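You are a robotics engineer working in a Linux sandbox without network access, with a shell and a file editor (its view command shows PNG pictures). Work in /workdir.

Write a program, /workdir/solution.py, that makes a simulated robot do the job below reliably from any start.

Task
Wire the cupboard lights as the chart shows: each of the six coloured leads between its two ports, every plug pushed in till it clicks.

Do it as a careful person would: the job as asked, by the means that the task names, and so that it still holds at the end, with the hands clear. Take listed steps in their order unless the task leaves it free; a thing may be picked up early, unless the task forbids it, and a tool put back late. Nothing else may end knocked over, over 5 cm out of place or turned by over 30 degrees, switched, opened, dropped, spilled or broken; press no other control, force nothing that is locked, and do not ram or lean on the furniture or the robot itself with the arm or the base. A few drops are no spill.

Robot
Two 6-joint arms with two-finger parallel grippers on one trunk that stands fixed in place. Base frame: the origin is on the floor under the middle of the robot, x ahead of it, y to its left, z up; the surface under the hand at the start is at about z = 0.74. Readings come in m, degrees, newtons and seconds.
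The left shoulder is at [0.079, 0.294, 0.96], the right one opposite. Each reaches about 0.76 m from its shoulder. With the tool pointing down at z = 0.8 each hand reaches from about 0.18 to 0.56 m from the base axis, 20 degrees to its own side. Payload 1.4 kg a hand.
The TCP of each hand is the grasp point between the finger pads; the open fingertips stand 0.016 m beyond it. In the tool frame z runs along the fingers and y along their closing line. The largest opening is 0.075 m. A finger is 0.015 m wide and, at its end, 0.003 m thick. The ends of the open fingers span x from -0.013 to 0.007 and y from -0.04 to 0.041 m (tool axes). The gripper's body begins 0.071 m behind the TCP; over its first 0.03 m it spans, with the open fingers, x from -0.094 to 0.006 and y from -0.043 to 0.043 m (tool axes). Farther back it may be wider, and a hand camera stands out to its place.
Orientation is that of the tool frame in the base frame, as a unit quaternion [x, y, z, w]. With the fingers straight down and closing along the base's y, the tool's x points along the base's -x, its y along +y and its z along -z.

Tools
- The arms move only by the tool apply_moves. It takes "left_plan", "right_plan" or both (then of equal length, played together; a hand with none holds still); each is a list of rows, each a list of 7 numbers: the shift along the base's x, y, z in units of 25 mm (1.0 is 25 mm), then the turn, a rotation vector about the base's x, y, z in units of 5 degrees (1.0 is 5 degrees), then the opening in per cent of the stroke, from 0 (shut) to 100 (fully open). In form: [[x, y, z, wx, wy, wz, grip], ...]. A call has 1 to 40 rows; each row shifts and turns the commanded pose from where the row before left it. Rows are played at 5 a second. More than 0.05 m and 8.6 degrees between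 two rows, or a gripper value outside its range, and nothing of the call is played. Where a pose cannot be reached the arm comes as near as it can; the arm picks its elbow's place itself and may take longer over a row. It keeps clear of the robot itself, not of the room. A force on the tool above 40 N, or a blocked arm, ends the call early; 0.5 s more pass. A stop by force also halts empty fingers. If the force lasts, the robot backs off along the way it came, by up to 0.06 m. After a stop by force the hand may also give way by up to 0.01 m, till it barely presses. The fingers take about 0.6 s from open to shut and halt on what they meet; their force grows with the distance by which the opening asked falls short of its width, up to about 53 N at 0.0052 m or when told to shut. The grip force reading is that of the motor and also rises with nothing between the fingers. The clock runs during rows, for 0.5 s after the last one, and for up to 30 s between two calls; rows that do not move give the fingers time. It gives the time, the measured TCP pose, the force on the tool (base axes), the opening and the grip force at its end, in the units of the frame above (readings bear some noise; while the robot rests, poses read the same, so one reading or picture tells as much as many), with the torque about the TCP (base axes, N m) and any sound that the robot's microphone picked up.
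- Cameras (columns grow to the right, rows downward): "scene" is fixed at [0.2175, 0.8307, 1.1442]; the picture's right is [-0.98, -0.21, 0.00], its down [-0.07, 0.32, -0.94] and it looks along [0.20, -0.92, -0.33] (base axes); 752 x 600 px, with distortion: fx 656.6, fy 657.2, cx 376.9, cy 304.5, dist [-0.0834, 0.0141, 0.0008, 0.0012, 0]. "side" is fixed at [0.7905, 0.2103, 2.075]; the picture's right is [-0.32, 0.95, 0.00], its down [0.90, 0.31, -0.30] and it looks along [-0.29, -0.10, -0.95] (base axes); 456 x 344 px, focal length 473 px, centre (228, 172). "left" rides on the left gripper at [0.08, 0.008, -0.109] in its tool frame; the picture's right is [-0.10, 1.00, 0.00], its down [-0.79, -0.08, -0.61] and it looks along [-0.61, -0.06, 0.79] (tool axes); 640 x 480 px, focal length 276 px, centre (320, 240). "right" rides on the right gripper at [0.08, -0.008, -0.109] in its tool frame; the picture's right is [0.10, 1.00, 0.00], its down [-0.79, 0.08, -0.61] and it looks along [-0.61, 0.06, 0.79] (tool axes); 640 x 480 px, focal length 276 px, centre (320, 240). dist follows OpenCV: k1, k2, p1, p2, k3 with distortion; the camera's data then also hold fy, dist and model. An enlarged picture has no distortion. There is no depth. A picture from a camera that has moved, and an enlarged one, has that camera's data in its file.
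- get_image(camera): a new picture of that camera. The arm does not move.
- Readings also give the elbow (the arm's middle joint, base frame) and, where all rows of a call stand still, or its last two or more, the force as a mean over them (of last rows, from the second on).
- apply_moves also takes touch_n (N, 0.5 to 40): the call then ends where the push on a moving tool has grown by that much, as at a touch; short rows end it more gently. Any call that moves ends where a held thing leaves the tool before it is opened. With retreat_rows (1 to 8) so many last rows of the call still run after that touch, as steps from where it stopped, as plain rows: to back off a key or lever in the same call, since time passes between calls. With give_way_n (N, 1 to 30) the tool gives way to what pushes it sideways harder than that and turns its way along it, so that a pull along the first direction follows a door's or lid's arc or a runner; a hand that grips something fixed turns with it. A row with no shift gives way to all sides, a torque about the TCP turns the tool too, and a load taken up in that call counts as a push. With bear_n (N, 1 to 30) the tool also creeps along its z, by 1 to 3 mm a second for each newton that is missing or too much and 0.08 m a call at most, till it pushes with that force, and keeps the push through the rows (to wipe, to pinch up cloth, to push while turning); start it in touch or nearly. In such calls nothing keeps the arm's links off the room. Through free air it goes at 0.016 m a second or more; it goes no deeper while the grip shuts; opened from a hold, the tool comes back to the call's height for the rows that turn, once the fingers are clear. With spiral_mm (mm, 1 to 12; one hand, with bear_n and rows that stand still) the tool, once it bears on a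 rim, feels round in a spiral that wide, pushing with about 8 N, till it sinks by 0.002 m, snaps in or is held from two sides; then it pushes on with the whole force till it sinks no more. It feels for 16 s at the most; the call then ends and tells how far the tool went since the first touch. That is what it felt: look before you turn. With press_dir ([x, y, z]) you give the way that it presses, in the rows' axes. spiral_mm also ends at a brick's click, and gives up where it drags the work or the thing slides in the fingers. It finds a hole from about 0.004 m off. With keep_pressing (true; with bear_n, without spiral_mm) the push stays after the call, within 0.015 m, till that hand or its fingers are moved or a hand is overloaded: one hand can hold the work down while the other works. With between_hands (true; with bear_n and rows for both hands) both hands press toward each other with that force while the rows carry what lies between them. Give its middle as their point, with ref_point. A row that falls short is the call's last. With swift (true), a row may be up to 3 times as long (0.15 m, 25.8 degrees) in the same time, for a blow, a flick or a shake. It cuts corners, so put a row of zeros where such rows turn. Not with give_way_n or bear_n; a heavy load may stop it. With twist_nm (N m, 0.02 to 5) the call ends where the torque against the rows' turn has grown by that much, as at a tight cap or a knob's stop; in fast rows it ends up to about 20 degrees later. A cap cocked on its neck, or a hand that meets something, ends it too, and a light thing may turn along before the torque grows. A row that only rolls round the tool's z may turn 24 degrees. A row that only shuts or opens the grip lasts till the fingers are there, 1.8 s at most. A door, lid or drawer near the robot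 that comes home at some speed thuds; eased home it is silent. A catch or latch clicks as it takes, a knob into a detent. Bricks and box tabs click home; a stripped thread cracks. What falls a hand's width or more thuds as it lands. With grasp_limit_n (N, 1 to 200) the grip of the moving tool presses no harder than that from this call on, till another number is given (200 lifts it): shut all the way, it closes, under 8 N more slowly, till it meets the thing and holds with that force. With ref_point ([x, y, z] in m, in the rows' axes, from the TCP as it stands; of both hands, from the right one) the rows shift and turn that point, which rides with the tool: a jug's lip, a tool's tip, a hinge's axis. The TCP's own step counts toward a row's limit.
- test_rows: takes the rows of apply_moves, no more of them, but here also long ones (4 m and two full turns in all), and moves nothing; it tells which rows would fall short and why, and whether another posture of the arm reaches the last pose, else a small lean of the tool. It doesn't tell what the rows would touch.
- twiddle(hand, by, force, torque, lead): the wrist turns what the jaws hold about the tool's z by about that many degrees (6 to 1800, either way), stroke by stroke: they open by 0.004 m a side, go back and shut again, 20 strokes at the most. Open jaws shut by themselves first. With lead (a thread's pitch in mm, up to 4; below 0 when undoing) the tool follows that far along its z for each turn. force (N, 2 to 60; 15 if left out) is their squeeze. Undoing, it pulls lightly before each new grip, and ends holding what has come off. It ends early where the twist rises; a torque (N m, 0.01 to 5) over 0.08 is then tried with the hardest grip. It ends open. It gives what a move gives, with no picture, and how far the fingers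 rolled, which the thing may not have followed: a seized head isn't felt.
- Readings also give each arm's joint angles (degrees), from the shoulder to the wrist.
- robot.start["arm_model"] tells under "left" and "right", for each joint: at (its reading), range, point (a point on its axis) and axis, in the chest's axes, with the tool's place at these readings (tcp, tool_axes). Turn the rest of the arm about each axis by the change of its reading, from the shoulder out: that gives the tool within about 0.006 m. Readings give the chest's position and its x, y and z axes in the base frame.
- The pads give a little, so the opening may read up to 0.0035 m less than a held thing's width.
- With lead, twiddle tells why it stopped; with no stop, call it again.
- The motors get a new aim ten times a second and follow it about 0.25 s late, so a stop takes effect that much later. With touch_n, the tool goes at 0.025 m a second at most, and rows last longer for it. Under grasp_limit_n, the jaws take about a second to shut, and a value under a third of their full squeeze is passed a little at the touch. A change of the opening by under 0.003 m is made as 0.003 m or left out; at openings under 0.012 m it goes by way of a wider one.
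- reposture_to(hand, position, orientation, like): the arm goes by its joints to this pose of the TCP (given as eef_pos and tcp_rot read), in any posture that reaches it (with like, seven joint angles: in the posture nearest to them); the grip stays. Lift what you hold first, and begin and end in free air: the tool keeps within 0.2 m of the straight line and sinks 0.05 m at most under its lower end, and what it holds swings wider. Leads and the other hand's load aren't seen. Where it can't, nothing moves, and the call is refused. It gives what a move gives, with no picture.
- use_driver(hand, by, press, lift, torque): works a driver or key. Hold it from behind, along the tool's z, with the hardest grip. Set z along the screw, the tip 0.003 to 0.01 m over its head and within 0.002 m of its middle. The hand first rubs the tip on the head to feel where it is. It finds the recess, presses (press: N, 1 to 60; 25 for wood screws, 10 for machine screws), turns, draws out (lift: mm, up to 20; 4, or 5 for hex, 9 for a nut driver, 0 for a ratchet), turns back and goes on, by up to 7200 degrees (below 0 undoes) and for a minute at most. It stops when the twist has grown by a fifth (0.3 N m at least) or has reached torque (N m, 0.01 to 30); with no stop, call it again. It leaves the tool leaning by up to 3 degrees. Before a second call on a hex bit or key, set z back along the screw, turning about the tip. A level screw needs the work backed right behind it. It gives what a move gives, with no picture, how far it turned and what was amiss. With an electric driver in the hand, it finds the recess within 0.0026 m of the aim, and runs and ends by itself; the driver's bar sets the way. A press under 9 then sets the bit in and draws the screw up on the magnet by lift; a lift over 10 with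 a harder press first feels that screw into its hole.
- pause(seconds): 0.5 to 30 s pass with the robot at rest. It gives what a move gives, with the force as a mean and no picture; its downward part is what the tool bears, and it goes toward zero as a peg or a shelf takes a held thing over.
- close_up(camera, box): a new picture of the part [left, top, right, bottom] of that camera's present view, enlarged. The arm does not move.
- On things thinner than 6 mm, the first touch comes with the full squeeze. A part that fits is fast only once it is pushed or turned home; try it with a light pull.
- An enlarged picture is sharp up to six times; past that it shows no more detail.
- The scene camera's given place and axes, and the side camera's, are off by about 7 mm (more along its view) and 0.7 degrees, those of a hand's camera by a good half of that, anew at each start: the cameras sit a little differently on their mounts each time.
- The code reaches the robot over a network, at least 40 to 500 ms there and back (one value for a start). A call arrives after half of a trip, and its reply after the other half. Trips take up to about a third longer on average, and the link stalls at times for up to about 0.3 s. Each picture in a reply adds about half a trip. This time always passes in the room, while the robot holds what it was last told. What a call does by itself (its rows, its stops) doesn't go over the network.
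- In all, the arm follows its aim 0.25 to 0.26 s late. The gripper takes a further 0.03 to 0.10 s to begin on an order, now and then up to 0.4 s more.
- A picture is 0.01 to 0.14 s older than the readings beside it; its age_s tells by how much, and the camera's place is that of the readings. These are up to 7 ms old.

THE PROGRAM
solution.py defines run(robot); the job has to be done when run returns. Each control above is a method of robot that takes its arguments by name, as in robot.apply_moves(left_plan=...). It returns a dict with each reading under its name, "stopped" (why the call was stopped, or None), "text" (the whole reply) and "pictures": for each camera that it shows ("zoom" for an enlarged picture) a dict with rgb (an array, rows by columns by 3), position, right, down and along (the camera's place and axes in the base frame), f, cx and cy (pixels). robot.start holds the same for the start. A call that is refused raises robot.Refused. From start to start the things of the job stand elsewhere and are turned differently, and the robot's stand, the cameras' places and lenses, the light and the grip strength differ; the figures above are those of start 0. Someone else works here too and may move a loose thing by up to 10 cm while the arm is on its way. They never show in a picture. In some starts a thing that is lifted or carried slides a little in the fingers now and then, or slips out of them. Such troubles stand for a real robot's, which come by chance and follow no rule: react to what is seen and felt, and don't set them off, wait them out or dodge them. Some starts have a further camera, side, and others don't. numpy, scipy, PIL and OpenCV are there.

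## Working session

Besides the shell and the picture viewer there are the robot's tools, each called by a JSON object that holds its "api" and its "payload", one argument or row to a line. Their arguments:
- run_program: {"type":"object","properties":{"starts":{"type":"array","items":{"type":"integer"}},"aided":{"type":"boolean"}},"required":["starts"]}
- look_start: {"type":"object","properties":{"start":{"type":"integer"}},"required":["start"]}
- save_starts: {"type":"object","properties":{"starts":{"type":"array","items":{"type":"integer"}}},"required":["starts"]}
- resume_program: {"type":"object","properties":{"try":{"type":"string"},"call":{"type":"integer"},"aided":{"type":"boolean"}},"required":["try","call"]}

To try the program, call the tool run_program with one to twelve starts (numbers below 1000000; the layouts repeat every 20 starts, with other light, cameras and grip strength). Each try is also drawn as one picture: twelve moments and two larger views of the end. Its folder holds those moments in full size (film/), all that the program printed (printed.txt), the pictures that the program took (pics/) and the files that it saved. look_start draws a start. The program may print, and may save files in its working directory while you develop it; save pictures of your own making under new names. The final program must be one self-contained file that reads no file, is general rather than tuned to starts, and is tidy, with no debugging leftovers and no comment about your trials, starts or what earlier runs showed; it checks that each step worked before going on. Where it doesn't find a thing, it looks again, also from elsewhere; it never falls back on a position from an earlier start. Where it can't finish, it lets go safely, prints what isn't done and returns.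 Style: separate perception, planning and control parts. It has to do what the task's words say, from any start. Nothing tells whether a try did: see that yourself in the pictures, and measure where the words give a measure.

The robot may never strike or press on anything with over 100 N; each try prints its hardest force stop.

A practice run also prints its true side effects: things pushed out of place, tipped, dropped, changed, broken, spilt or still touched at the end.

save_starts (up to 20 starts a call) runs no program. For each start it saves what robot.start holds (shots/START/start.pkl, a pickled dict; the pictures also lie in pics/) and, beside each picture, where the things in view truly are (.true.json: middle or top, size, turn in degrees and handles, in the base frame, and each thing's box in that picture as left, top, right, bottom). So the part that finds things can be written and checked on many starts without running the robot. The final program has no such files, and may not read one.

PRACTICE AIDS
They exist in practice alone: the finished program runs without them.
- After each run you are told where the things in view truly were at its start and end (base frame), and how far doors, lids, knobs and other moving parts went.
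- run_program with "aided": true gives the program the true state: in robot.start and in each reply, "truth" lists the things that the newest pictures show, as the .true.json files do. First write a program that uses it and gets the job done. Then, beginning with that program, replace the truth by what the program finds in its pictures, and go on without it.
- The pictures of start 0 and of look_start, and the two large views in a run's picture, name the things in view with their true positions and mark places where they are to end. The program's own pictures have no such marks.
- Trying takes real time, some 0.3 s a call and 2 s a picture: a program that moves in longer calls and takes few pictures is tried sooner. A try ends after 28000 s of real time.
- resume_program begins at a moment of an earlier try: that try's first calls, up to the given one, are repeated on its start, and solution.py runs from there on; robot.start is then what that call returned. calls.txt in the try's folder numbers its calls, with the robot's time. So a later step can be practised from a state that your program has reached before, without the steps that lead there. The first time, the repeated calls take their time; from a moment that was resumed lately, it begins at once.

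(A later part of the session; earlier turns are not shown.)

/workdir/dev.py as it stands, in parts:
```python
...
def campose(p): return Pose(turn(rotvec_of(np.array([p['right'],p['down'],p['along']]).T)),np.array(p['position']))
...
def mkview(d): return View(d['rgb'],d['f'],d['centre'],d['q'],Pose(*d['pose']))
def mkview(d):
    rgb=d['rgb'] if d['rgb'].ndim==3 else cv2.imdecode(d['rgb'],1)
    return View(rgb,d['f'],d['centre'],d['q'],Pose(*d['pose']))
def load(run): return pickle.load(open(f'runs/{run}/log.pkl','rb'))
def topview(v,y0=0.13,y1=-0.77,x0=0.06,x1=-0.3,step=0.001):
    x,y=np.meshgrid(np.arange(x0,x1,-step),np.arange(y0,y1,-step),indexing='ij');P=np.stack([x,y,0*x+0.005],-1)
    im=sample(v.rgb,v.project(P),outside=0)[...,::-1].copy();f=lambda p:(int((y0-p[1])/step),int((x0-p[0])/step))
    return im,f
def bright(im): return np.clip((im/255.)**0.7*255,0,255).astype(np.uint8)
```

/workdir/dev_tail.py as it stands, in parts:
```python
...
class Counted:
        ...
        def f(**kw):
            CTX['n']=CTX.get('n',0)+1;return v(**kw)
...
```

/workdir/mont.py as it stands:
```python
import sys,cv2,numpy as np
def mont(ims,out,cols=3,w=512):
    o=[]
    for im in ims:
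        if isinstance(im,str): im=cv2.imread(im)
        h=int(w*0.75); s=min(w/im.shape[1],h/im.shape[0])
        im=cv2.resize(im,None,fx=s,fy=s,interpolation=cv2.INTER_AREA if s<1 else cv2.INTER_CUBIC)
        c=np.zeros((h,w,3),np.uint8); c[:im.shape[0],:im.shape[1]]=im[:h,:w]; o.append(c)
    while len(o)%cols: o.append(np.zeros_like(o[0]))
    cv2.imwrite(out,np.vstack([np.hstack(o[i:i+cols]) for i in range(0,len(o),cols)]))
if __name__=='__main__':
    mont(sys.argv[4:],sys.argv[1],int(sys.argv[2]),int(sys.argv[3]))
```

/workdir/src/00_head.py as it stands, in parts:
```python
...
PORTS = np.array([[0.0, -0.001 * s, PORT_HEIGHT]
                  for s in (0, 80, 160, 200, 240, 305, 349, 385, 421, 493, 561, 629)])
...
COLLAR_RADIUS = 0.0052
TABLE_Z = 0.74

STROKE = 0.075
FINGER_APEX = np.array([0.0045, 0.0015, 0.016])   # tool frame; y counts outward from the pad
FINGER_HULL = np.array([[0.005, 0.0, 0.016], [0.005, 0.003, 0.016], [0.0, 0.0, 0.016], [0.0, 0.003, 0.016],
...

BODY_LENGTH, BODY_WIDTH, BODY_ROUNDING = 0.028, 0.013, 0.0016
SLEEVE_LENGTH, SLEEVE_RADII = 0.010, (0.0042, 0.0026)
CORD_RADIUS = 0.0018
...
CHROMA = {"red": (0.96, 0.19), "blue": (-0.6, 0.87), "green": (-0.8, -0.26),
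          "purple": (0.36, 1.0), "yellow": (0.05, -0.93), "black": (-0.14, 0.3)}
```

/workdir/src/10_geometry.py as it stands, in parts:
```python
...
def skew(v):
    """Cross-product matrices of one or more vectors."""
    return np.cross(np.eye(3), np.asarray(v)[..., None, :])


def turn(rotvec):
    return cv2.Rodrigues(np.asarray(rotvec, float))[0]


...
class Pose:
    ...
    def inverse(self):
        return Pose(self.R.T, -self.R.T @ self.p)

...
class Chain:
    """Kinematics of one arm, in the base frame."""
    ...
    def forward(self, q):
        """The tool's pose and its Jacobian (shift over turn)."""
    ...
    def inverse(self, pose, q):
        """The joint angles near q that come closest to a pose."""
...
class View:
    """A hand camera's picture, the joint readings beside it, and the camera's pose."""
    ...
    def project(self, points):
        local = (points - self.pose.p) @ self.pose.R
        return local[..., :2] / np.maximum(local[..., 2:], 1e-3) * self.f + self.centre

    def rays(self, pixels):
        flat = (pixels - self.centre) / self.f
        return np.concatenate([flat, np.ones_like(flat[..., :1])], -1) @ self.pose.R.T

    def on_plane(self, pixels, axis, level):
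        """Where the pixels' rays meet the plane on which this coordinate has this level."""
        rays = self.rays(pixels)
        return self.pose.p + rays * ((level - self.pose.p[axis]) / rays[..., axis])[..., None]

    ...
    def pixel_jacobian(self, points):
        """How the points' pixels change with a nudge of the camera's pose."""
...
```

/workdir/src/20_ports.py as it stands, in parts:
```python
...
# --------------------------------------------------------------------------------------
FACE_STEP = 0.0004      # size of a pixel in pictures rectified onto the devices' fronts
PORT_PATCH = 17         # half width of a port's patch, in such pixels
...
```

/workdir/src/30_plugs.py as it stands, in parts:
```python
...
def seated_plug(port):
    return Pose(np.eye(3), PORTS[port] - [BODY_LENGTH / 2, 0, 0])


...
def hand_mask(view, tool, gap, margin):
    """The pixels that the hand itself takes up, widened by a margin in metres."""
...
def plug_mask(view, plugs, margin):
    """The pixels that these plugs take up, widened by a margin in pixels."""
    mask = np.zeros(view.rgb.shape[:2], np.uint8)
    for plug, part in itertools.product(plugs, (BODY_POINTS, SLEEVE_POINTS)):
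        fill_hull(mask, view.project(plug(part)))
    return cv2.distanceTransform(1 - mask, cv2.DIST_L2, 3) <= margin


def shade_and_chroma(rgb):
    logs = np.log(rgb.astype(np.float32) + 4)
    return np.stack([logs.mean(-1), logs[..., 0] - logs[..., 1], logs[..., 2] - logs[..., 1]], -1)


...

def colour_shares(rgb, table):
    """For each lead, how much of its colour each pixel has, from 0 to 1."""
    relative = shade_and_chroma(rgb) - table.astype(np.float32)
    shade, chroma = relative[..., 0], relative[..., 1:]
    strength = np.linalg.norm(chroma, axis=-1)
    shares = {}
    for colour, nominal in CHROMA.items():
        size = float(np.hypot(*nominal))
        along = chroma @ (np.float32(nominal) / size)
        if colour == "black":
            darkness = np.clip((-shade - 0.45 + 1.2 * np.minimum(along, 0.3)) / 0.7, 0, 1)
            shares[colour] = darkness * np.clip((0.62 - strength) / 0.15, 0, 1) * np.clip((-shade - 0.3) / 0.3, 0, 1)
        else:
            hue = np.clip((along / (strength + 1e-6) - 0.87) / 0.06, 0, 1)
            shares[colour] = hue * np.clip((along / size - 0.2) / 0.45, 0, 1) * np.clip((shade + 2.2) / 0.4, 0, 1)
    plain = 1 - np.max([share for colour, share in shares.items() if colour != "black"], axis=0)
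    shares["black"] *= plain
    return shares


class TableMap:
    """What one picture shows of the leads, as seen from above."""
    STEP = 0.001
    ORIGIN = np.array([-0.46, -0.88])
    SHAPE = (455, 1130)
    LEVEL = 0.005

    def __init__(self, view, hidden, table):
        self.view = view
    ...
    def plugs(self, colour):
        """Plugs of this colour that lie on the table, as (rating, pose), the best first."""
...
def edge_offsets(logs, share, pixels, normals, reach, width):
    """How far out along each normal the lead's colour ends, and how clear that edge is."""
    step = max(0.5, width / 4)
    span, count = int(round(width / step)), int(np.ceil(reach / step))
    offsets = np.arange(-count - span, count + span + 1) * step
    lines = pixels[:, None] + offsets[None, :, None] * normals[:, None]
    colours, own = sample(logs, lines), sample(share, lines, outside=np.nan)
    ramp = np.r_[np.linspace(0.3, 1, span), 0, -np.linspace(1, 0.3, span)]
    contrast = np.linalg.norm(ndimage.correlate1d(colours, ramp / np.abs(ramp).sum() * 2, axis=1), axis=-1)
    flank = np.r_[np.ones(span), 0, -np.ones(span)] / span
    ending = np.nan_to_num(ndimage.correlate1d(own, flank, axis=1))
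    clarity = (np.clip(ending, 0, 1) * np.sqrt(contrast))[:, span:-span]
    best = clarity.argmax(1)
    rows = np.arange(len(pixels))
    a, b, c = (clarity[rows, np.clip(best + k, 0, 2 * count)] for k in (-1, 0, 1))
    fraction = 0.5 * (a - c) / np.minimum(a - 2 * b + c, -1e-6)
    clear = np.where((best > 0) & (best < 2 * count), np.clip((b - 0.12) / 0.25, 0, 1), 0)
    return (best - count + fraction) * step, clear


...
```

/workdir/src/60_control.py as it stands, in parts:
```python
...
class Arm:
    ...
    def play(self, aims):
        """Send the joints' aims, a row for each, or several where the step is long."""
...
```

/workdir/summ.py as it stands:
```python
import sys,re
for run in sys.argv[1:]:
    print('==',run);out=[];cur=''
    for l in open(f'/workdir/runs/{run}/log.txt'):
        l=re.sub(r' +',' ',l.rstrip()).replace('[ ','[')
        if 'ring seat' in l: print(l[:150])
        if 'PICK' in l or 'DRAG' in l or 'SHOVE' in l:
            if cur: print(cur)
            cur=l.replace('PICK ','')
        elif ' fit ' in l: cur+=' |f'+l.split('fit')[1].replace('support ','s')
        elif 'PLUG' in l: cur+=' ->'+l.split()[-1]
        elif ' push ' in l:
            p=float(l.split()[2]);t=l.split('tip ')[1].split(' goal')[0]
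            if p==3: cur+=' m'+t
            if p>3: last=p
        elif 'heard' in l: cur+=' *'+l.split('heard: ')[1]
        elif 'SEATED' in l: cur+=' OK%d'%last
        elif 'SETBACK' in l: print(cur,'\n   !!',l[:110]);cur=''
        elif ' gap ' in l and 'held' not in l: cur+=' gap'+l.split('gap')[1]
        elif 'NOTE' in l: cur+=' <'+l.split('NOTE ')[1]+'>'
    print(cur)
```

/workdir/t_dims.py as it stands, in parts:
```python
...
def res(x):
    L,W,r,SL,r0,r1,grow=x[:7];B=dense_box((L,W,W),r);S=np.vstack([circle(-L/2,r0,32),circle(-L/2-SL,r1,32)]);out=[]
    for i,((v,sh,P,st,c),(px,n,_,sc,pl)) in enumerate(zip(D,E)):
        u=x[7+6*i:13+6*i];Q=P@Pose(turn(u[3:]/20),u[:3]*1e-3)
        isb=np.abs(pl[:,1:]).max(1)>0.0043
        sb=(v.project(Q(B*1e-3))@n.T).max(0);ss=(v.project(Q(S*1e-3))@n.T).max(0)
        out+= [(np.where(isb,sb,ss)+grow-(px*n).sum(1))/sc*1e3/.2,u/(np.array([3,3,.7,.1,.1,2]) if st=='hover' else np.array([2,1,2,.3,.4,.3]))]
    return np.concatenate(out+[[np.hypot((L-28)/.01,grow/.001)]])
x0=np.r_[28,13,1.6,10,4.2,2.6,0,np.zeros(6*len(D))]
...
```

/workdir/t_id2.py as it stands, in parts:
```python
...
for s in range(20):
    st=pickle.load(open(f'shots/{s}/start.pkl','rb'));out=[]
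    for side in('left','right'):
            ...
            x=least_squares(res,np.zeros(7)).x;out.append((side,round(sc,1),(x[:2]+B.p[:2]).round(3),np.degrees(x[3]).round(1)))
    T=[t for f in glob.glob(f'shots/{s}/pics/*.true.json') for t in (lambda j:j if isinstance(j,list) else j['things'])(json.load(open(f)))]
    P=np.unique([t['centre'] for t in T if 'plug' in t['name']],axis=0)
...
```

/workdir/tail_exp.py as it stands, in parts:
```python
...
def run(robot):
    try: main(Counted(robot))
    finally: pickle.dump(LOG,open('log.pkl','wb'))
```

```bash
cd /workdir; sed -i 's|    L,W,r,SL,r0,r1,grow=x\[:7\];|    L,W,r,SL,r0,r1,grow=x[:7];grow=0;|; s|\[\[np.hypot((L-28)/.01,grow/.001)\]\]|[[0.]]|' t_dims.py; python t_dims.py;  sed -i 's|;grow=0;|;grow=0;L=28;|' t_dims.py; python t_dims.py
```

```text
41 15
[28.6991 12.6786  2.4685  9.9661  4.359   2.8606  0.    ] 0.7935704147721389 0.5282050692119274
hover [ 0.2453 -0.0345  0.193  -0.0286  0.0883 -0.036 ]
front [-0.0641  0.029   0.0123  0.0659 -0.2941  0.0103]
41 15
[28.7384 12.6645  2.2545 10.1682  4.4354  2.8141  0.    ] 0.7935704147721389 0.5415422756627346
hover [ 0.2695 -0.0323  0.2451 -0.0064  0.0335 -0.0158]
front [-0.0737  0.0125  0.0089 -0.0395 -0.3588 -0.0349]
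```

```bash
cd /workdir; python summ.py 011_start3 011_start0 | sed 's/|f \[[^]]*\] \[[^]]*\]//g' | cut -c1-200; grep -n -A16 "PLUG blue 4" runs/011_start0/log.txt | head -60
```

```text
== 011_start3
[13] ring seat [4.9 -0.6 -5.3] finger seat [2.8 1.9 -0.9] board [0.5425 0.2347 0.738 0.0054] offs [-0. -0.3 0.6 -2.2 -1.1 -2.6]
[28] ring seat [3.7 3.4 -2.7] finger seat [1.8 0.1 2.7] board [0.5289 0.2499 0.7366 0.0165] offs [-0. 0.7 0.2 2. 3.1 -0.4]
[33] right green [-159. -458. 6.5] 0  s0.83 ->6  s0.84 m[1.9 0.6 0.5] *snap OK21
[58] right green [-144. -516. 6.5] -60  s0.69 ->9  s0.76 m[0.6 3.1 0.5]  s0.76 m[3.9 1.4 1. ] *snap OK17
[94] right yellow [-81. -387. 6.5] 10  s0.87 ->10  s0.75 m[2.1 0.7 0.6] *snap OK28
[121] right yellow [-44. -325. 6.5] 50  s0.68 ->7  s0.93 m[3.8 2.3 2.8]  s0.92 m[4.8 1. 0.9]  s0.89 m[5.7 0.7 1.3] *snap OK31
[179] left black [-158. -134. 6.5] 0 gap 0.0337 
   !! [183] SETBACK black the black plug is not where it was
[186] right blue [-86. -291. 6.5] 0  s0.88 ->5  s0.95 m[1.4 -0.5 0.8] *snap OK21
[213] right blue [-81. -230. 6.5] 10  s0.90 ->4  s0.95 m[3.4 0.3 1.7] *snap OK17
[240] left black [-97. -84. 6.5] -10  s0.57 ->0  s0.21 m[3. 0.4 1.4] *snap OK17
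[266] left black [-101. -142. 6.5] -40  s0.58 ->2  s0.20 m[2.1 1.1 0.5] *snap OK17
[290] left red [-93. -44. 6.5] 0  s0.82 ->3  s0.93 m[2.1 0.8 1.4] *snap OK25
[316] left red [-50. 26. 6.5] 40  s0.70 gap 0.0 
   !! [325] SETBACK red the fingers did not shut on the red plug
[327] left red [-61. 39. 6.5] 50  s0.78 ->1  s0.89 m[2.3 0.9 1.1] *snap OK28
[355] right purple [-131. -622. 6.5] 20  s0.88 ->8  s0.80 m[1.2 1.1 1.3] *snap OK21
[380] right purple [-104. -647. 6.5] -60  s0.87 ->11  s0.82 m[2.6 0.7 1.9]  s0.93 m[4.8 2.1 1.1]  s0.96 m[5.5 1.8 0.9] 
   !! [427] SETBACK purple the purple plug does not go into SPOT C
[429] right purple [2. -628. 6.5] 0  s0.31 gap 0.0 
   !! [438] SETBACK purple the fingers did not shut on the purple plug
[440] right purple [-6. -617. 6.5] 0 gap 0.0347 
   !! [444] SETBACK purple the purple plug is not where it was

== 011_start0
[13] ring seat [4.2 -2.8 -11.8] finger seat [1.3 -1. -7.1] board [0.5437 0.3384 0.7357 0.0087] offs [-0. 0.6 -0.2 -2.4 -0.9 2. ]
[28] ring seat [3.1 0.9 -9. ] finger seat [-1. 0.6 -5.2] board [0.5477 0.3317 0.7364 -0.0093] offs [0. 0. 0.4 -2.9 -1.3 -1.1]
[33] right green [-194. -450. 6.5] 30  s0.83 ->6  s0.86 m[6.2 -1.3 2.3]  s0.86 m[6.9 1.4 -1.2] *snap OK28
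[72] right green [-144. -508. 6.5] -60  s0.85 ->9  s0.64 m[2.5 1.7 0.9] *snap OK25
[98] right yellow [-107. -413. 6.5] 0  s0.88 ->10  s0.72 m[3.8 1.8 0.6] *snap OK21
[123] right yellow [-37. -325. 6.5] 50  s0.70 gap 0.0 
   !! [132] SETBACK yellow the fingers did not shut on the yellow plug
[136] right yellow [-34. -329. 6.5] 50  s0.70 gap 0.0 
   !! [145] SETBACK yellow the fingers did not shut on the yellow plug
[149] right yellow [-33. -330. 6.5] 50  s0.65 gap 0.0 
   !! [158] SETBACK yellow the fingers did not shut on the yellow plug
[160] right purple [-135. -610. 6.5] -30  s0.86 ->8  s0.86 m[2.3 -1. 3.9]  s0.77 m[3.1 0.6 2. ] *snap OK21
[197] right purple [-163. -656. 6.5] -80  s0.86 ->11  s0.88 m[1.2 -0.1 1.6]  s0.82 m[3.6 2.7 0.3] 
   !! [229] SETBACK purple stopped in row 4 (right hand): the arm was blocked; the commanded pose is now the measure
[232] right purple [1. -623. 6.5] 0  s0.20 gap 0.0149 
   !! [241] SETBACK purple stopped in row 1 (right hand): the force on the tool passed its limit at 46 N (the readin
[244] right purple [2. -624. 6.5] 0  s0.24 gap 0.0026 
   !! [253] SETBACK purple stopped in row 1 (right hand): the force on the tool passed its limit at 43 N (the readin
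[256] left red [-107. -64. 6.5] 10  s0.79 ->3  s1.00 m[5. 1.5 -0.6] *snap OK21
[281] left red [-114. -9. 6.5] 50  s0.56 ->1  s0.71 m[2.2 2. 0.2] *snap OK25
[306] left black [-76. -113. 6.5] 0  s0.61 ->0  s0.34 m[0.4 2.5 -1.3]  s0.36 m[3.7 1.8 1.2] *snap OK25 
   !! [348] SETBACK black no black plug can be taken
[352] left black [-34. -182. 6.5] 0 gap 0.0343 
   !! [356] SETBACK black the black plug is not where it was
 
   !! [362] SETBACK black no black plug can be taken
[364] left blue [-123. -286. 6.5] -50  s0.90 ->5  s0.95 m[9. 1.3 1. ] *snap OK21
[389] left blue [-38. -239. 6.5] -50  s0.70 ->4  s0.98 m[8.9 1.3 0.8]  s0.85 m[11.7 1.2 1.2]  s0.88 m[10.3 1.6 1.1] 
   !! [439] SETBACK blue the blue plug does not go into DIMMER OUT
[441] left blue [2. -242. 6.5] 0  s0.24 gap 0.0 
   !! [450] SETBACK blue the fingers did not shut on the blue plug
[452] left blue [2. -242. 6.5] 0 gap 0.0336 
   !! [456] SETBACK blue stopped in row 4 (left hand): the held thing left the tool; the commanded pose is now the m

323:[396] PLUG blue 4
324-[399]   fit [-0.6 -0.3 -0.4] [-0.1  1.9 -0.2] support 0.98
325-[400]    push  0.0 tip [-7.   3.1 -2.7] goal [-6. -0.  0.] F [-3.7, 2.7, 1.3]
326-[401]    push  0.0 tip [-0.3 -0.6  3.3] goal [-3. -0.  0.] F [1.4, -0.4, -0.6]
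327-[402]    push  0.0 tip [3.3 1.6 0.8] goal [ 2. -0.  0.] F [-3.5, 2.3, 0.1]
328-[403]    push  2.0 tip [6.8 1.1 2.5] goal [ 3.3 -0.   0. ] F [-2.8, 0.5, 0.3]
329-[404]    push  3.0 tip [8.9 1.3 0.8] goal [6.8 3.  0. ] F [1.4, -3.4, -1.2]
330-[405]    push  8.0 tip [10.9  1.1  0.9] goal [8.9 1.3 0.8] F [-7.8, 0.9, 0.4]
331-[406]    push 13.0 tip [12.5  1.5  1.7] goal [10.9  1.3  0.8] F [-10.9, 0.0, -0.8]
332-[407]    push 17.0 tip [14.7  1.5  1.9] goal [12.5  1.3  0.8] F [-16.4, 1.7, -1.8]
333-[408]    push 21.0 tip [15.9  1.9  1.3] goal [14.7  1.3  0.8] F [-19.4, 1.3, 2.0]
334-[409]    push 25.0 tip [17.1  2.6  0.7] goal [15.9  1.3  0.8] F [-24.6, 0.9, 9.3]
335-[410]    push 28.0 tip [17.2  2.8  0.3] goal [17.1  1.3  0.8] F [-29.0, 0.7, 13.3]
336-[411]    push  0.0 tip [12.4  0.3  0.7] goal [11.6  1.3  0.8] F [1.0, -2.0, 0.5]
337-[414]   fit [-1.3  0.   0.7] [-0.2  1.4 -0.7] support 0.85
338-[415]    push  0.0 tip [ 9.3 -1.6  1.1] goal [-6.  0.  0.] F [1.7, 1.5, -3.9]
339-[416]    push  0.0 tip [ 9.3 -1.7  1.5] goal [-3.  0.  0.] F [5.7, 0.4, -8.8]
```

```bash
cd /workdir; python - <<'E'
s=open('src/00_head.py').read()
s=s.replace("FINGER_APEX = np.array([0.0045, 0.0015, 0.016])","FINGER_APEX = np.array([0.0045, 0.0017, 0.016])")
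s=s.replace("0.028, 0.013, 0.0016","0.028, 0.0127, 0.0023").replace("(0.0042, 0.0026)","(0.0043, 0.0028)")
open('src/00_head.py','w').write(s)
E
cat > src/40_calib.py <<'E'


# --------------------------------------------------------------------------------------
# Calibration
# --------------------------------------------------------------------------------------
class Calibration:
    """Where one hand and its camera truly are in the board frame, given the joint readings.

    The unknowns are an offset for each joint, the hand's shift at the end of the arm, the
    camera's turn on the hand and the board's place. They are fitted to all sightings of
    ports; what is left over at the latest sighting is put down to the joints' play.
    """
    OFFSETS, HAND, CAMERA, BOARD = slice(0, 6), slice(6, 9), slice(9, 12), slice(12, 16)
    DOUBT = np.r_[np.radians([1.0, 1.5, 1.5, 2.5, 2.5, 2.5]), [0.006] * 3, np.radians([0.4] * 3),
                  0.1, 0.2, 0.01, 0.3]
    PLAY = np.radians([0.15, 0.08, 0.08, 0.12, 0.15, 0.15])
    PIXEL_DOUBT = 0.001     # radians
    PIVOT = FINGER_APEX * [1, 0, 1]

    def __init__(self, chain, given_seat):
        self.chain, self.given_seat = chain, given_seat
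        self.prior = np.r_[np.zeros(12), BOARD_GUESS, 0.0]
        self.state = self.prior.copy()
        self.sightings = []
        self.seat_shift = np.zeros(3)
        self.play = np.zeros(6)

    @property
    def board(self):
        """The board frame in the base frame."""
        x, y, z, yaw = self.state[self.BOARD]
        return Pose(turn([0, 0, yaw]), np.array([x, y, z]))

    @property
    def hand(self):
        return Pose(np.eye(3), self.state[self.HAND])

    @property
    def seat(self):
        """The camera in the tool frame; its errors turn it about the fingertips."""
        rotation = turn(self.state[self.CAMERA])
        return Pose(rotation, self.PIVOT + self.seat_shift - rotation @ self.PIVOT) @ self.given_seat

    def tool(self, q):
        return self.board.inverse() @ self.chain.forward(q + self.state[self.OFFSETS] + self.play)[0] @ self.hand

    def camera(self, q):
        return self.tool(q) @ self.seat

    def jacobian(self, q):
        """The tool's Jacobian in the board's axes."""
        return np.kron(np.eye(2), self.board.R.T) @ self.chain.forward(q + self.state[self.OFFSETS])[1]

    def target(self, tool):
        """The pose in the base frame at which the arm's end puts the tool there."""
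        return self.board @ tool @ self.hand.inverse()

    def joints(self, tool, near):
        """The joint readings at which the tool has this pose."""
        offsets = self.state[self.OFFSETS] + self.play
        return self.chain.inverse(self.target(tool), near + offsets) - offsets

    def shift_seat(self, shift):
        """The camera is found to sit this much farther on the hand; its own place stays."""
        self.seat_shift += shift
        self.state[self.HAND] -= shift

    def add(self, view, pixels):
        """Take in a sighting of ports, {port: pixel}, and put the view at its fitted pose."""
        flat = (np.array(list(pixels.values())) - view.centre) / view.f
        self.sightings.append((view.q, PORTS[list(pixels)], flat))
        self.play = np.zeros(6)
        for _ in range(8):
            normal = np.diag(self.DOUBT ** -2.0)
            gradient = normal @ (self.prior - self.state)
            for sighting in self.sightings:
                miss, by_state, covariance = self._linearise(*sighting)
                weighed = np.linalg.solve(covariance, np.c_[by_state, miss])
                excess = max(0.0, miss @ weighed[:, -1] / len(miss) - 3) if len(self.sightings) > 4 else 0.0
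                normal += by_state.T @ weighed[:, :-1] / (1 + excess / 10)
                gradient += by_state.T @ weighed[:, -1] / (1 + excess / 10)
            step = np.linalg.solve(normal, gradient)
            self.state += step
            if np.abs(step).max() < 1e-3:
                break
        miss, by_state, covariance = self._linearise(*self.sightings[-1])
        self.play = self.PLAY ** 2 * (by_state[:, self.OFFSETS].T @ np.linalg.solve(covariance, miss))
        view.pose = self.camera(view.q)

    def _linearise(self, q, points, flat):
        """A sighting's miss, how it changes with the unknowns, and its covariance."""
        tool = self.tool(q)
        view = View(None, 1.0, np.zeros(2), q, tool @ self.seat)
        camera, none, up = view.pose.p, np.zeros((3, 3)), np.array([0.0, 0.0, 1.0])
        by_joints = self.jacobian(q)
        by_joints[:3] -= skew(camera - tool(-self.hand.p)) @ by_joints[3:]
        by_hand = np.block([[tool.R, -skew(camera - tool(self.PIVOT)) @ tool.R], [none, tool.R]])
        by_board = np.c_[np.r_[-self.board.R.T, none], np.r_[-np.cross(up, camera), -up]]
        by_state = view.pixel_jacobian(points) @ np.hstack([by_joints, by_hand, by_board])
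        by_play = by_state[:, self.OFFSETS] * self.PLAY
        miss = (flat - view.project(points)).ravel()
        return miss, by_state, by_play @ by_play.T + self.PIXEL_DOUBT ** 2 * np.eye(len(miss))
E
sed -i 's/^TABLE_Z = 0.74$/TABLE_Z = 0.74\nBOARD_GUESS = (0.52, 0.29, TABLE_Z)     # a board before the robot, in the base frame; where the search begins/' src/00_head.py
cat > t_cal2.py <<'E'
from t_model import *
for run in('012_start0','012_start5','012_start6'):
  for side in('left','right'):
    L=load(run);c=[d for d in L if d['tag']=='cal' and d['side']==side][0];ch=Chain(c['start'],side);cal=Calibration(ch,Pose(*c['seat']))
    sh=[d for d in L if d['tag']=='shot' and d['side']==side and len(d['px'])>=2 and d['kind']!='frontzoom']
    fr=[d for d in sh if d['kind']=='front'];use=[d for d in sh if d['kind']=='survey']+[fr[k] for k in eval(sys.argv[1])]
    for d in use: cal.add(View(None,d['v']['f'],d['v']['centre'],d['v']['q'],None),d['px'])
    cal.play[:]=0;out={'front':[],'hover':[]}
    for d in sh:
        if d['kind']=='survey' or len(d['px'])<4: continue
        v=View(None,d['v']['f'],d['v']['centre'],d['v']['q'],cal.camera(d['v']['q']));P=PORTS[list(d['px'])];J=v.pixel_jacobian(P)[:,:3]
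        out[d['kind']].append(np.linalg.lstsq(J,(np.array(list(d['px'].values()))-v.project(P)).ravel())[0]*1e3)
    print(run,side,'board',cal.state[12:].round(4),'hand',(cal.state[6:9]*1e3).round(1),{k:(np.mean(a,0).round(1),abs(np.array(a)).max(0).round(1)) for k,a in out.items()})
E
python t_cal2.py "[]"; python t_cal2.py "[0,len(fr)//2,-1]"
```

```text
012_start0 left board [ 0.5479  0.3313  0.729  -0.006 ] hand [ 3.8  0.1 -7.5] {'front': (array([ 0.3,  0.8, -0.6]), array([0.8, 1.7, 2.2])), 'hover': (array([1. , 0.7, 0.1]), array([2.2, 2.3, 1.9]))}
012_start0 right board [0.5472 0.3385 0.7277 0.0018] hand [ 5.3 -2.1 -8.7] {'front': (array([ 0.2, -0.1, -0.1]), array([0.6, 0.9, 1.2])), 'hover': (array([0.3, 0.1, 0.3]), array([1.7, 2.4, 1.6]))}
012_start5 left board [ 0.4833  0.1844  0.7341 -0.0036] hand [ 3.2  3.4 -5.4] {'front': (array([ 0.2,  0.1, -0.5]), array([0.7, 1.3, 1.1])), 'hover': (array([0.6, 0.1, 0.7]), array([1.9, 1.9, 1.2]))}
012_start5 right board [ 0.4984  0.1818  0.7382 -0.0005] hand [-4.9  0.4  4.4] {'front': (array([-0.4, -0.1, -0.8]), array([1.1, 0.9, 1.7])), 'hover': (array([-0.1,  0.1,  0.2]), array([0.9, 1.9, 1. ]))}
012_start6 left board [0.4878 0.24   0.7337 0.0043] hand [ 5.2  6.1 -3.4] {'front': (array([ 0.5,  0.7, -0.4]), array([1. , 1.7, 1.4])), 'hover': (array([ 0.2, -0.2,  0.4]), array([1.4, 1.9, 1.7]))}
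012_start6 right board [0.4859 0.2372 0.7341 0.0074] hand [ 1.8 -4.3 -4.7] {'front': (array([-0.2, -0.3, -1. ]), array([1.6, 1.2, 2.4])), 'hover': (array([ 0.3, -0.4,  0.3]), array([1.6, 2. , 1.5]))}
012_start0 left board [ 0.5475  0.3305  0.7262 -0.0053] hand [ 3.7 -0.4 -6.9] {'front': (array([ 0.3,  0.6, -0.4]), array([0.7, 1.4, 1.5])), 'hover': (array([0.9, 0.2, 0.5]), array([2. , 1.6, 1.7]))}
012_start0 right board [0.5474 0.3383 0.7254 0.0001] hand [ 5.4 -2.  -8.1] {'front': (array([ 0.2, -0.2, -0.2]), array([0.7, 0.8, 1. ])), 'hover': (array([0.4, 0.2, 0.3]), array([1.8, 1.9, 1.4]))}
012_start5 left board [ 0.4836  0.1833  0.734  -0.004 ] hand [ 3.2  3.  -5.2] {'front': (array([-0. , -0. , -0.3]), array([1. , 1.5, 0.8])), 'hover': (array([ 0.4, -0. ,  0.7]), array([1.6, 1.6, 1.2]))}
012_start5 right board [ 0.4992  0.1814  0.7349 -0.0029] hand [-4.   0.3  5.3] {'front': (array([-0.1, -0.1, -0.3]), array([0.5, 0.7, 0.8])), 'hover': (array([0.1, 0.3, 0.4]), array([0.9, 1.8, 1.4]))}
012_start6 left board [0.4887 0.2382 0.7335 0.0026] hand [ 4.7  5.4 -3.4] {'front': (array([ 0.1,  0.1, -0.2]), array([0.6, 1.2, 1. ])), 'hover': (array([-0.2, -0.8,  0.5]), array([1.2, 2.1, 1.7]))}
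012_start6 right board [0.488  0.2367 0.7309 0.0035] hand [ 2.5 -4.6 -3.6] {'front': (array([ 0.1, -0.4, -0.4]), array([0.8, 1.2, 1.1])), 'hover': (array([ 0.3, -0.3,  0.5]), array([1.2, 2. , 1.4]))}
```

```bash
cd /workdir; python - <<'E'
from dev import *
for run in('011_start0','011_start3'):
  L=load(run)
  for side in('left','right'):
    rows=[]
    for i,d in enumerate(L):
        if d['tag']=='call' and d['side']==side and i+1<len(L) and L[i+1]['tag']=='push' and L[i+1]['push']==0 and L[i+1]['tip'][0]<-0.002:
            rows.append(np.degrees(np.r_[d['q']-d['q0'],d['aims'][-1]-d['q']]))
    R=np.array(rows);print(run,side,len(R))
    for j in range(6):
        mv,lag=R[:,j],R[:,6+j];f=lambda k:'%d: %.2f±%.2f'%(k.sum(),lag[k].mean(),lag[k].std()) if k.any() else '-'
        st=abs(mv)<.05
        print('  j',j+1,'fwd',f(mv>.1),'| back',f(mv<-.1),'| stuck',st.sum(),(lag[st].min().round(2),lag[st].max().round(2)) if st.any() else '')
E
```

```text
011_start0 left 7
  j 1 fwd 1: 0.10±0.00 | back 3: 0.03±0.02 | stuck 1 (np.float64(0.27), np.float64(0.27))
  j 2 fwd 4: 0.34±0.11 | back 2: 0.06±0.13 | stuck 1 (np.float64(-0.31), np.float64(-0.31))
  j 3 fwd 2: 0.04±0.13 | back 5: 0.38±0.29 | stuck 0 
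  j 4 fwd 3: -0.46±0.38 | back 4: -0.78±0.40 | stuck 0 
  j 5 fwd 3: -0.46±0.04 | back 1: -0.51±0.00 | stuck 0 
  j 6 fwd 1: -0.17±0.00 | back 5: -0.35±0.14 | stuck 1 (np.float64(-0.1), np.float64(-0.1))
011_start0 right 20
  j 1 fwd 2: 0.11±0.22 | back 7: -0.29±0.10 | stuck 5 (np.float64(-0.16), np.float64(0.29))
  j 2 fwd 15: 1.08±0.21 | back 3: 0.48±0.32 | stuck 0 
  j 3 fwd 6: -1.24±0.44 | back 14: -1.25±0.31 | stuck 0 
  j 4 fwd 11: 0.38±0.33 | back 6: 0.38±0.12 | stuck 1 (np.float64(0.88), np.float64(0.88))
  j 5 fwd 8: 0.23±0.20 | back 3: -0.13±0.14 | stuck 5 (np.float64(-0.27), np.float64(0.88))
  j 6 fwd 2: 0.03±0.15 | back 10: -0.25±0.20 | stuck 5 (np.float64(-0.58), np.float64(0.51))
011_start3 left 9
  j 1 fwd - | back 4: -0.14±0.08 | stuck 1 (np.float64(-0.09), np.float64(-0.09))
  j 2 fwd 7: 0.70±0.27 | back 2: 0.82±0.27 | stuck 0 
  j 3 fwd 2: -0.51±0.12 | back 7: -0.49±0.29 | stuck 0 
  j 4 fwd 5: 0.11±0.26 | back 3: -0.13±0.18 | stuck 1 (np.float64(-0.6), np.float64(-0.6))
  j 5 fwd 3: 0.04±0.25 | back 2: -0.02±0.03 | stuck 1 (np.float64(0.41), np.float64(0.41))
  j 6 fwd - | back 5: -0.34±0.14 | stuck 1 (np.float64(-0.6), np.float64(-0.6))
011_start3 right 27
  j 1 fwd 4: -0.03±0.10 | back 13: -0.18±0.15 | stuck 4 (np.float64(-0.33), np.float64(0.1))
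  j 2 fwd 18: 0.93±0.22 | back 3: 0.87±0.24 | stuck 4 (np.float64(-0.18), np.float64(1.08))
  j 3 fwd 10: -0.73±0.27 | back 17: -0.54±0.24 | stuck 0 
  j 4 fwd 8: -0.38±0.45 | back 16: -0.45±0.24 | stuck 1 (np.float64(-1.24), np.float64(-1.24))
  j 5 fwd 11: 0.21±0.23 | back 11: 0.06±0.19 | stuck 1 (np.float64(0.65), np.float64(0.65))
  j 6 fwd 5: 0.06±0.24 | back 13: -0.45±0.15 | stuck 4 (np.float64(-0.41), np.float64(0.33))
```

```bash
cd /workdir; cat > t_black.py <<'E'
from dev import *
ims=[]
for run,ns in(('011_start3',(179,266)),('011_start0',(344,346,348,352))):
    for d in load(run):
        if d['tag']=='over' and d['n'] in ns:
            v=mkview(d['v']);T=Pose(*d['tool']);hid=hand_mask(v,T,d['gap'],.003)|plug_mask(v,[seated_plug(p) for p in d['seated']],3)
            m=TableMap(v,hid,d['table']);im,f=topview(v,0.06,-0.26,0.0,-0.24,0.0005)
            sh=View(np.dstack([(m.picture_shares['black']*~hid*255).astype(np.uint8)]*3),v.f,v.centre,None,v.pose);s,_=topview(sh,0.06,-0.26,0.0,-0.24,0.0005)
            for r,P in m.plugs('black')[:4]:
                cv2.arrowedLine(s,f(P.p),f(P([0.03,0,0])),(0,0,255),2);cv2.putText(s,'%.2f'%r,f(P.p),0,.8,(0,255,255),2)
            ims+=[bright(im),s]
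mont(ims,'v/m.png',4,480)
E
python t_black.py
```

```text
(no output)
```

View /workdir/v/m.png

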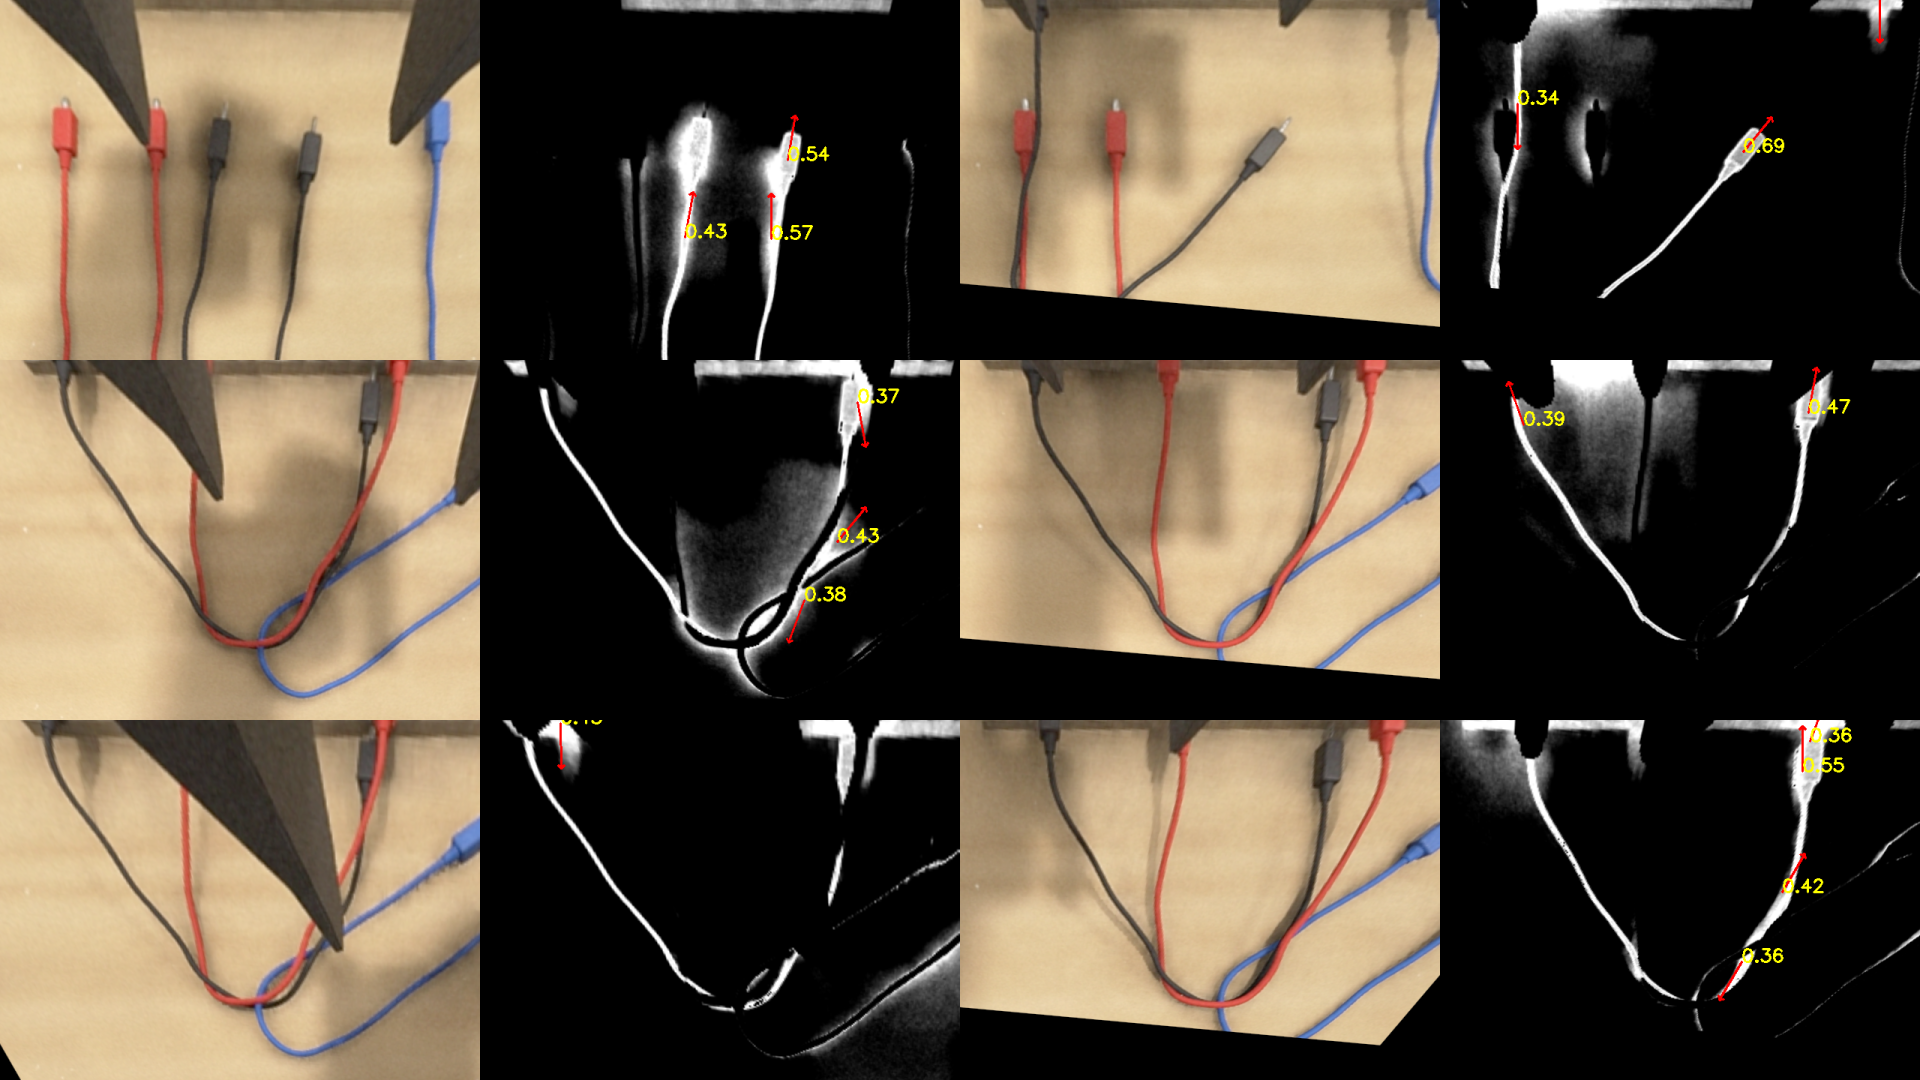

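```bash
cd /workdir; cat > t_black2.py <<'E'
from dev import *
ims=[]
def hist(rgb,table,sel,name):
    r=shade_and_chroma(rgb)-table;n=np.array(CHROMA['black']);al=r[...,1:]@(n/np.linalg.norm(n));ac=r[...,1:]@np.array([n[1],-n[0]])/np.linalg.norm(n)
    k=sel&(abs(ac)<.15)
    H=np.histogram2d(r[...,0][k],al[k],bins=(100,120),range=((-2.2,.3),(-.4,.8)))[0][::-1]
    im=cv2.resize(cv2.applyColorMap(np.clip(np.log(H+1)*55,0,255).astype(np.uint8),cv2.COLORMAP_INFERNO),(400,300),interpolation=0)
    for a in(0,.2,.4): cv2.line(im,(int((a+.4)/1.2*400),0),(int((a+.4)/1.2*400),300),(0,255,0),1)
    for a in(-.5,-1,-1.5): cv2.line(im,(0,int((.3-a)/2.5*300)),(400,int((.3-a)/2.5*300)),(0,255,0),1)
    cv2.putText(im,name,(230,20),0,.55,(255,255,255),1);ims.append(im)
for run,ns in(('011_start3',(179,266)),('011_start0',(344,346,306))):
    for d in load(run):
        if d['tag']=='over' and d['n'] in ns:
            v=mkview(d['v']);T=Pose(*d['tool']);hid=hand_mask(v,T,d['gap'],.004)
            P=v.on_plane(np.dstack(np.meshgrid(np.arange(640)+.5,np.arange(480)+.5)),2,0)
            hist(v.rgb,d['table'],~hid&(P[...,0]<-.02)&(P[...,0]>-.25)&(P[...,1]<.04)&(P[...,1]>-.3),run[4:]+' %d'%d['n'])
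for s in range(20):
    st=pickle.load(open(f'shots/{s}/start.pkl','rb'))
    T=[t for f in glob.glob(f'shots/{s}/pics/*.true.json') for t in (lambda j:j if isinstance(j,list) else j['things'])(json.load(open(f))) if t['name']=='black lead'];c=np.array(T[0]['centre'])
    for side in('left','right'):
        j=st['pictures'][side];v=View(np.ascontiguousarray(j['rgb']),j['f'],np.array([j['cx'],j['cy']],float),None,campose(j));tool=Chain(st,side).tool
        hid=hand_mask(v,tool,.075,.008);P=v.on_plane(np.dstack(np.meshgrid(np.arange(640)+.5,np.arange(480)+.5)),2,.74)
        sel=~hid&(abs(P[...,0]-c[0]-.03)<.09)&(abs(P[...,1]-c[1]+.03)<.1)&(v.rays(np.dstack(np.meshgrid(np.arange(640)+.5,np.arange(480)+.5)))[...,2]<0)
        if sel.sum()>14000 and len(ims)<20:
            col=shade_and_chroma(v.rgb)[sel];hist(v.rgb,np.r_[np.percentile(col[:,0],75),np.median(col[:,1:],0)],sel,f'{s} {side}');break
mont(ims,'v/m.png',5,400)
E
python t_black2.py
```

```text
(no output)
```

View /workdir/v/m.png

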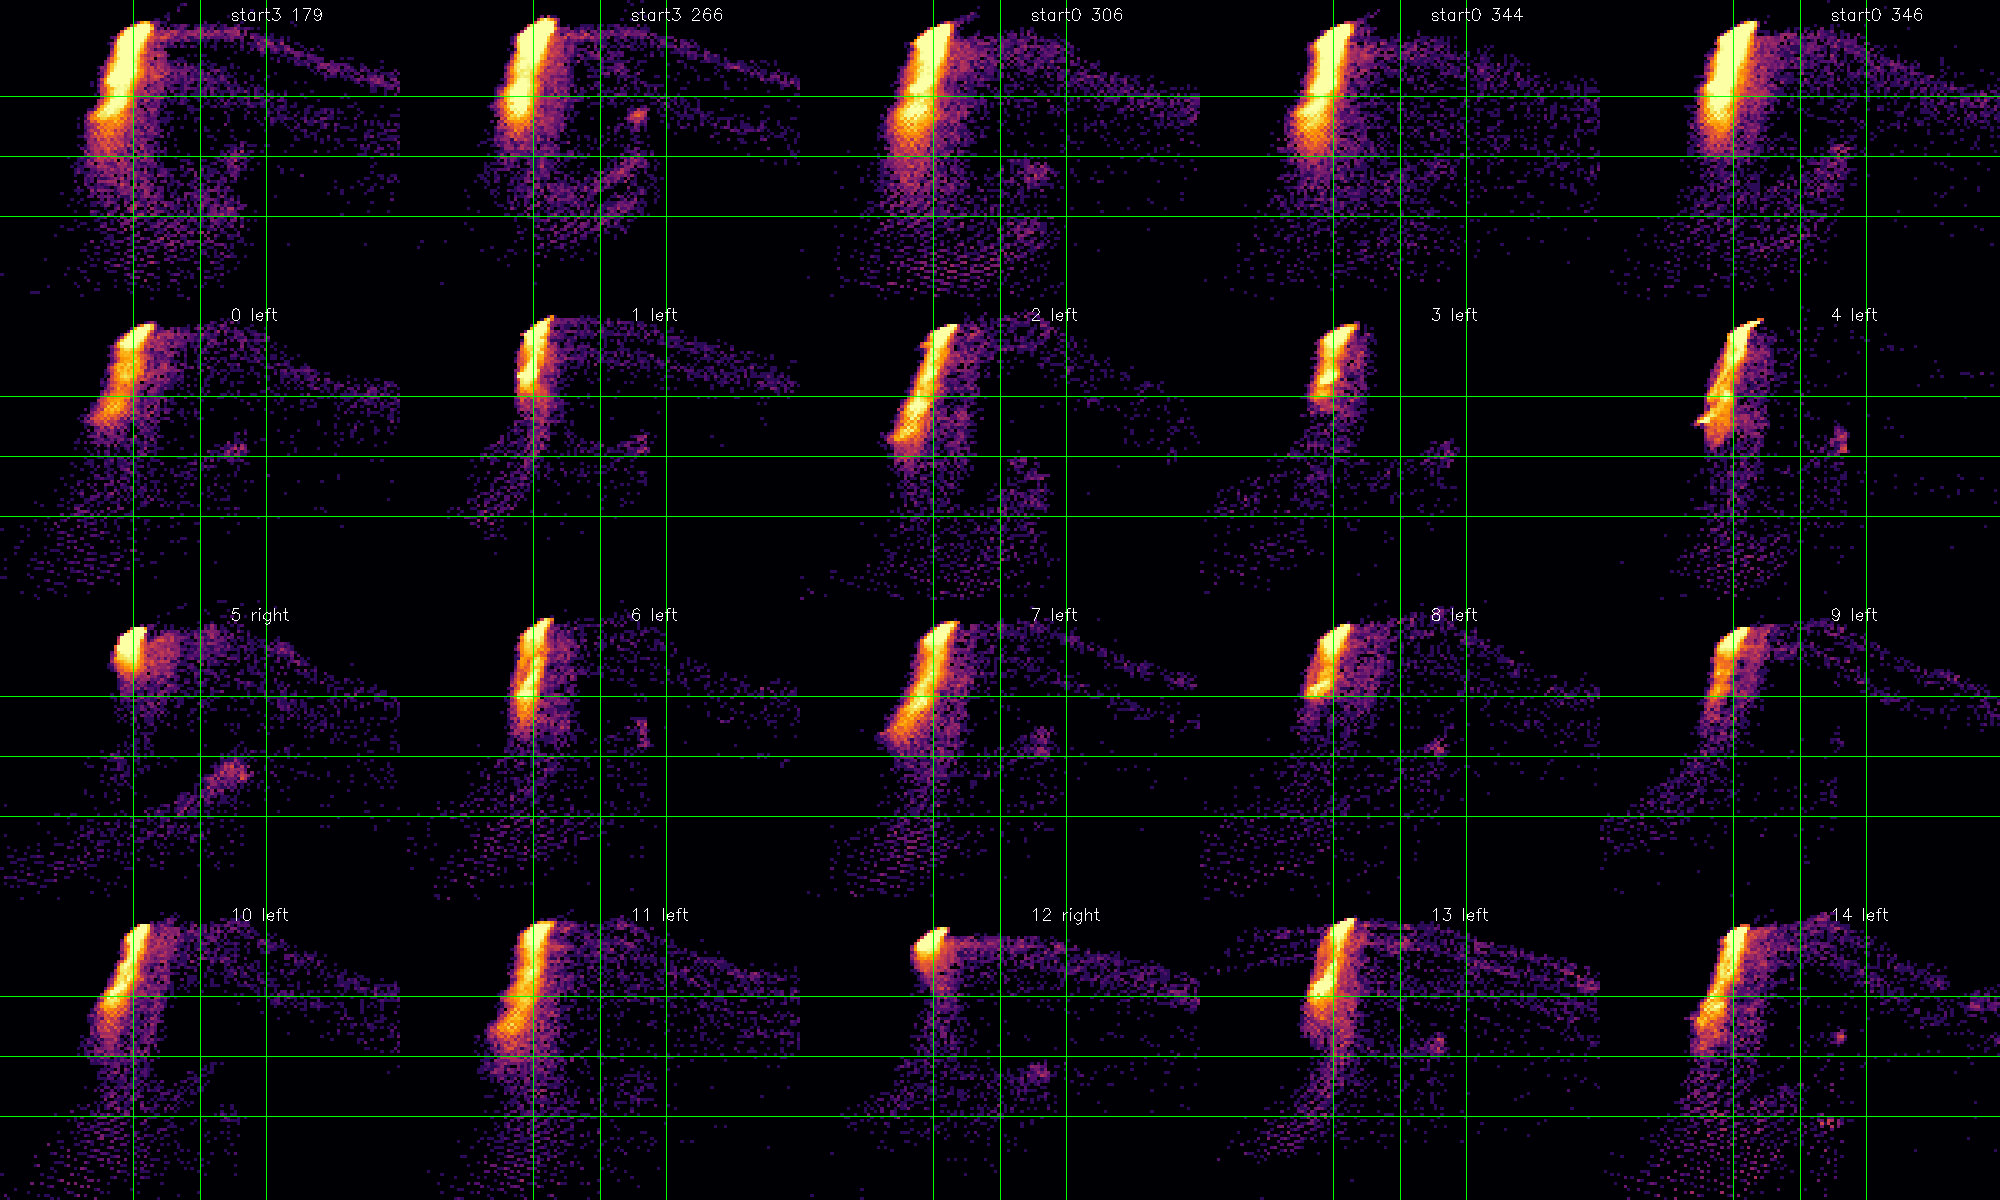

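```bash
cd /workdir; python - <<'E'
s=open('src/30_plugs.py').read()
a=s.index('def colour_shares');b=s.index('class TableMap')
s=s[:a]+'''def colour_shares(rgb, table):
    """For each lead, how much of its colour each pixel has, from 0 to 1."""
    relative = shade_and_chroma(rgb) - table.astype(np.float32)
    shade, chroma = relative[..., 0], relative[..., 1:]
    strength = np.linalg.norm(chroma, axis=-1)
    shares = {}
    for colour, nominal in CHROMA.items():
        size = float(np.hypot(*nominal))
        along = chroma @ (np.float32(nominal) / size)
        if colour == "black":       # a shadow is dark too, but keeps the wood's hue
            greyness = np.clip(cv2.GaussianBlur(along, (0, 0), 0.8), -0.15, 0.3)
            shares[colour] = (ramp(2.6 * greyness - shade, 0.8, 1.3) * ramp(strength, 0.62, 0.47)
                              * ramp(shade, -0.3, -0.6))
        else:
            shares[colour] = (ramp(along / (strength + 1e-6), 0.87, 0.93) * ramp(along / size, 0.2, 0.65)
                              * ramp(shade, -2.2, -1.8))
    coloured = np.max([share for colour, share in shares.items() if colour != "black"], axis=0)
    shares["black"] *= 1 - ndimage.maximum_filter(cv2.GaussianBlur(coloured, (0, 0), 0.7), 3)
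    return shares


'''+s[b:]
s=s.replace('''def shade_and_chroma(rgb):''','''def ramp(values, zero, one):
    return np.clip((values - zero) / (one - zero), 0, 1)


def shade_and_chroma(rgb):''')
s=s.replace('''    ramp = np.r_[np.linspace(0.3, 1, span), 0, -np.linspace(1, 0.3, span)]
    contrast = np.linalg.norm(ndimage.correlate1d(colours, ramp / np.abs(ramp).sum() * 2, axis=1), axis=-1)''','''    slope = np.r_[np.linspace(0.3, 1, span), 0, -np.linspace(1, 0.3, span)]
    contrast = np.linalg.norm(ndimage.correlate1d(colours, slope / np.abs(slope).sum() * 2, axis=1), axis=-1)''')
open('src/30_plugs.py','w').write(s)
E
python t_black.py
```

```text
(no output)
```

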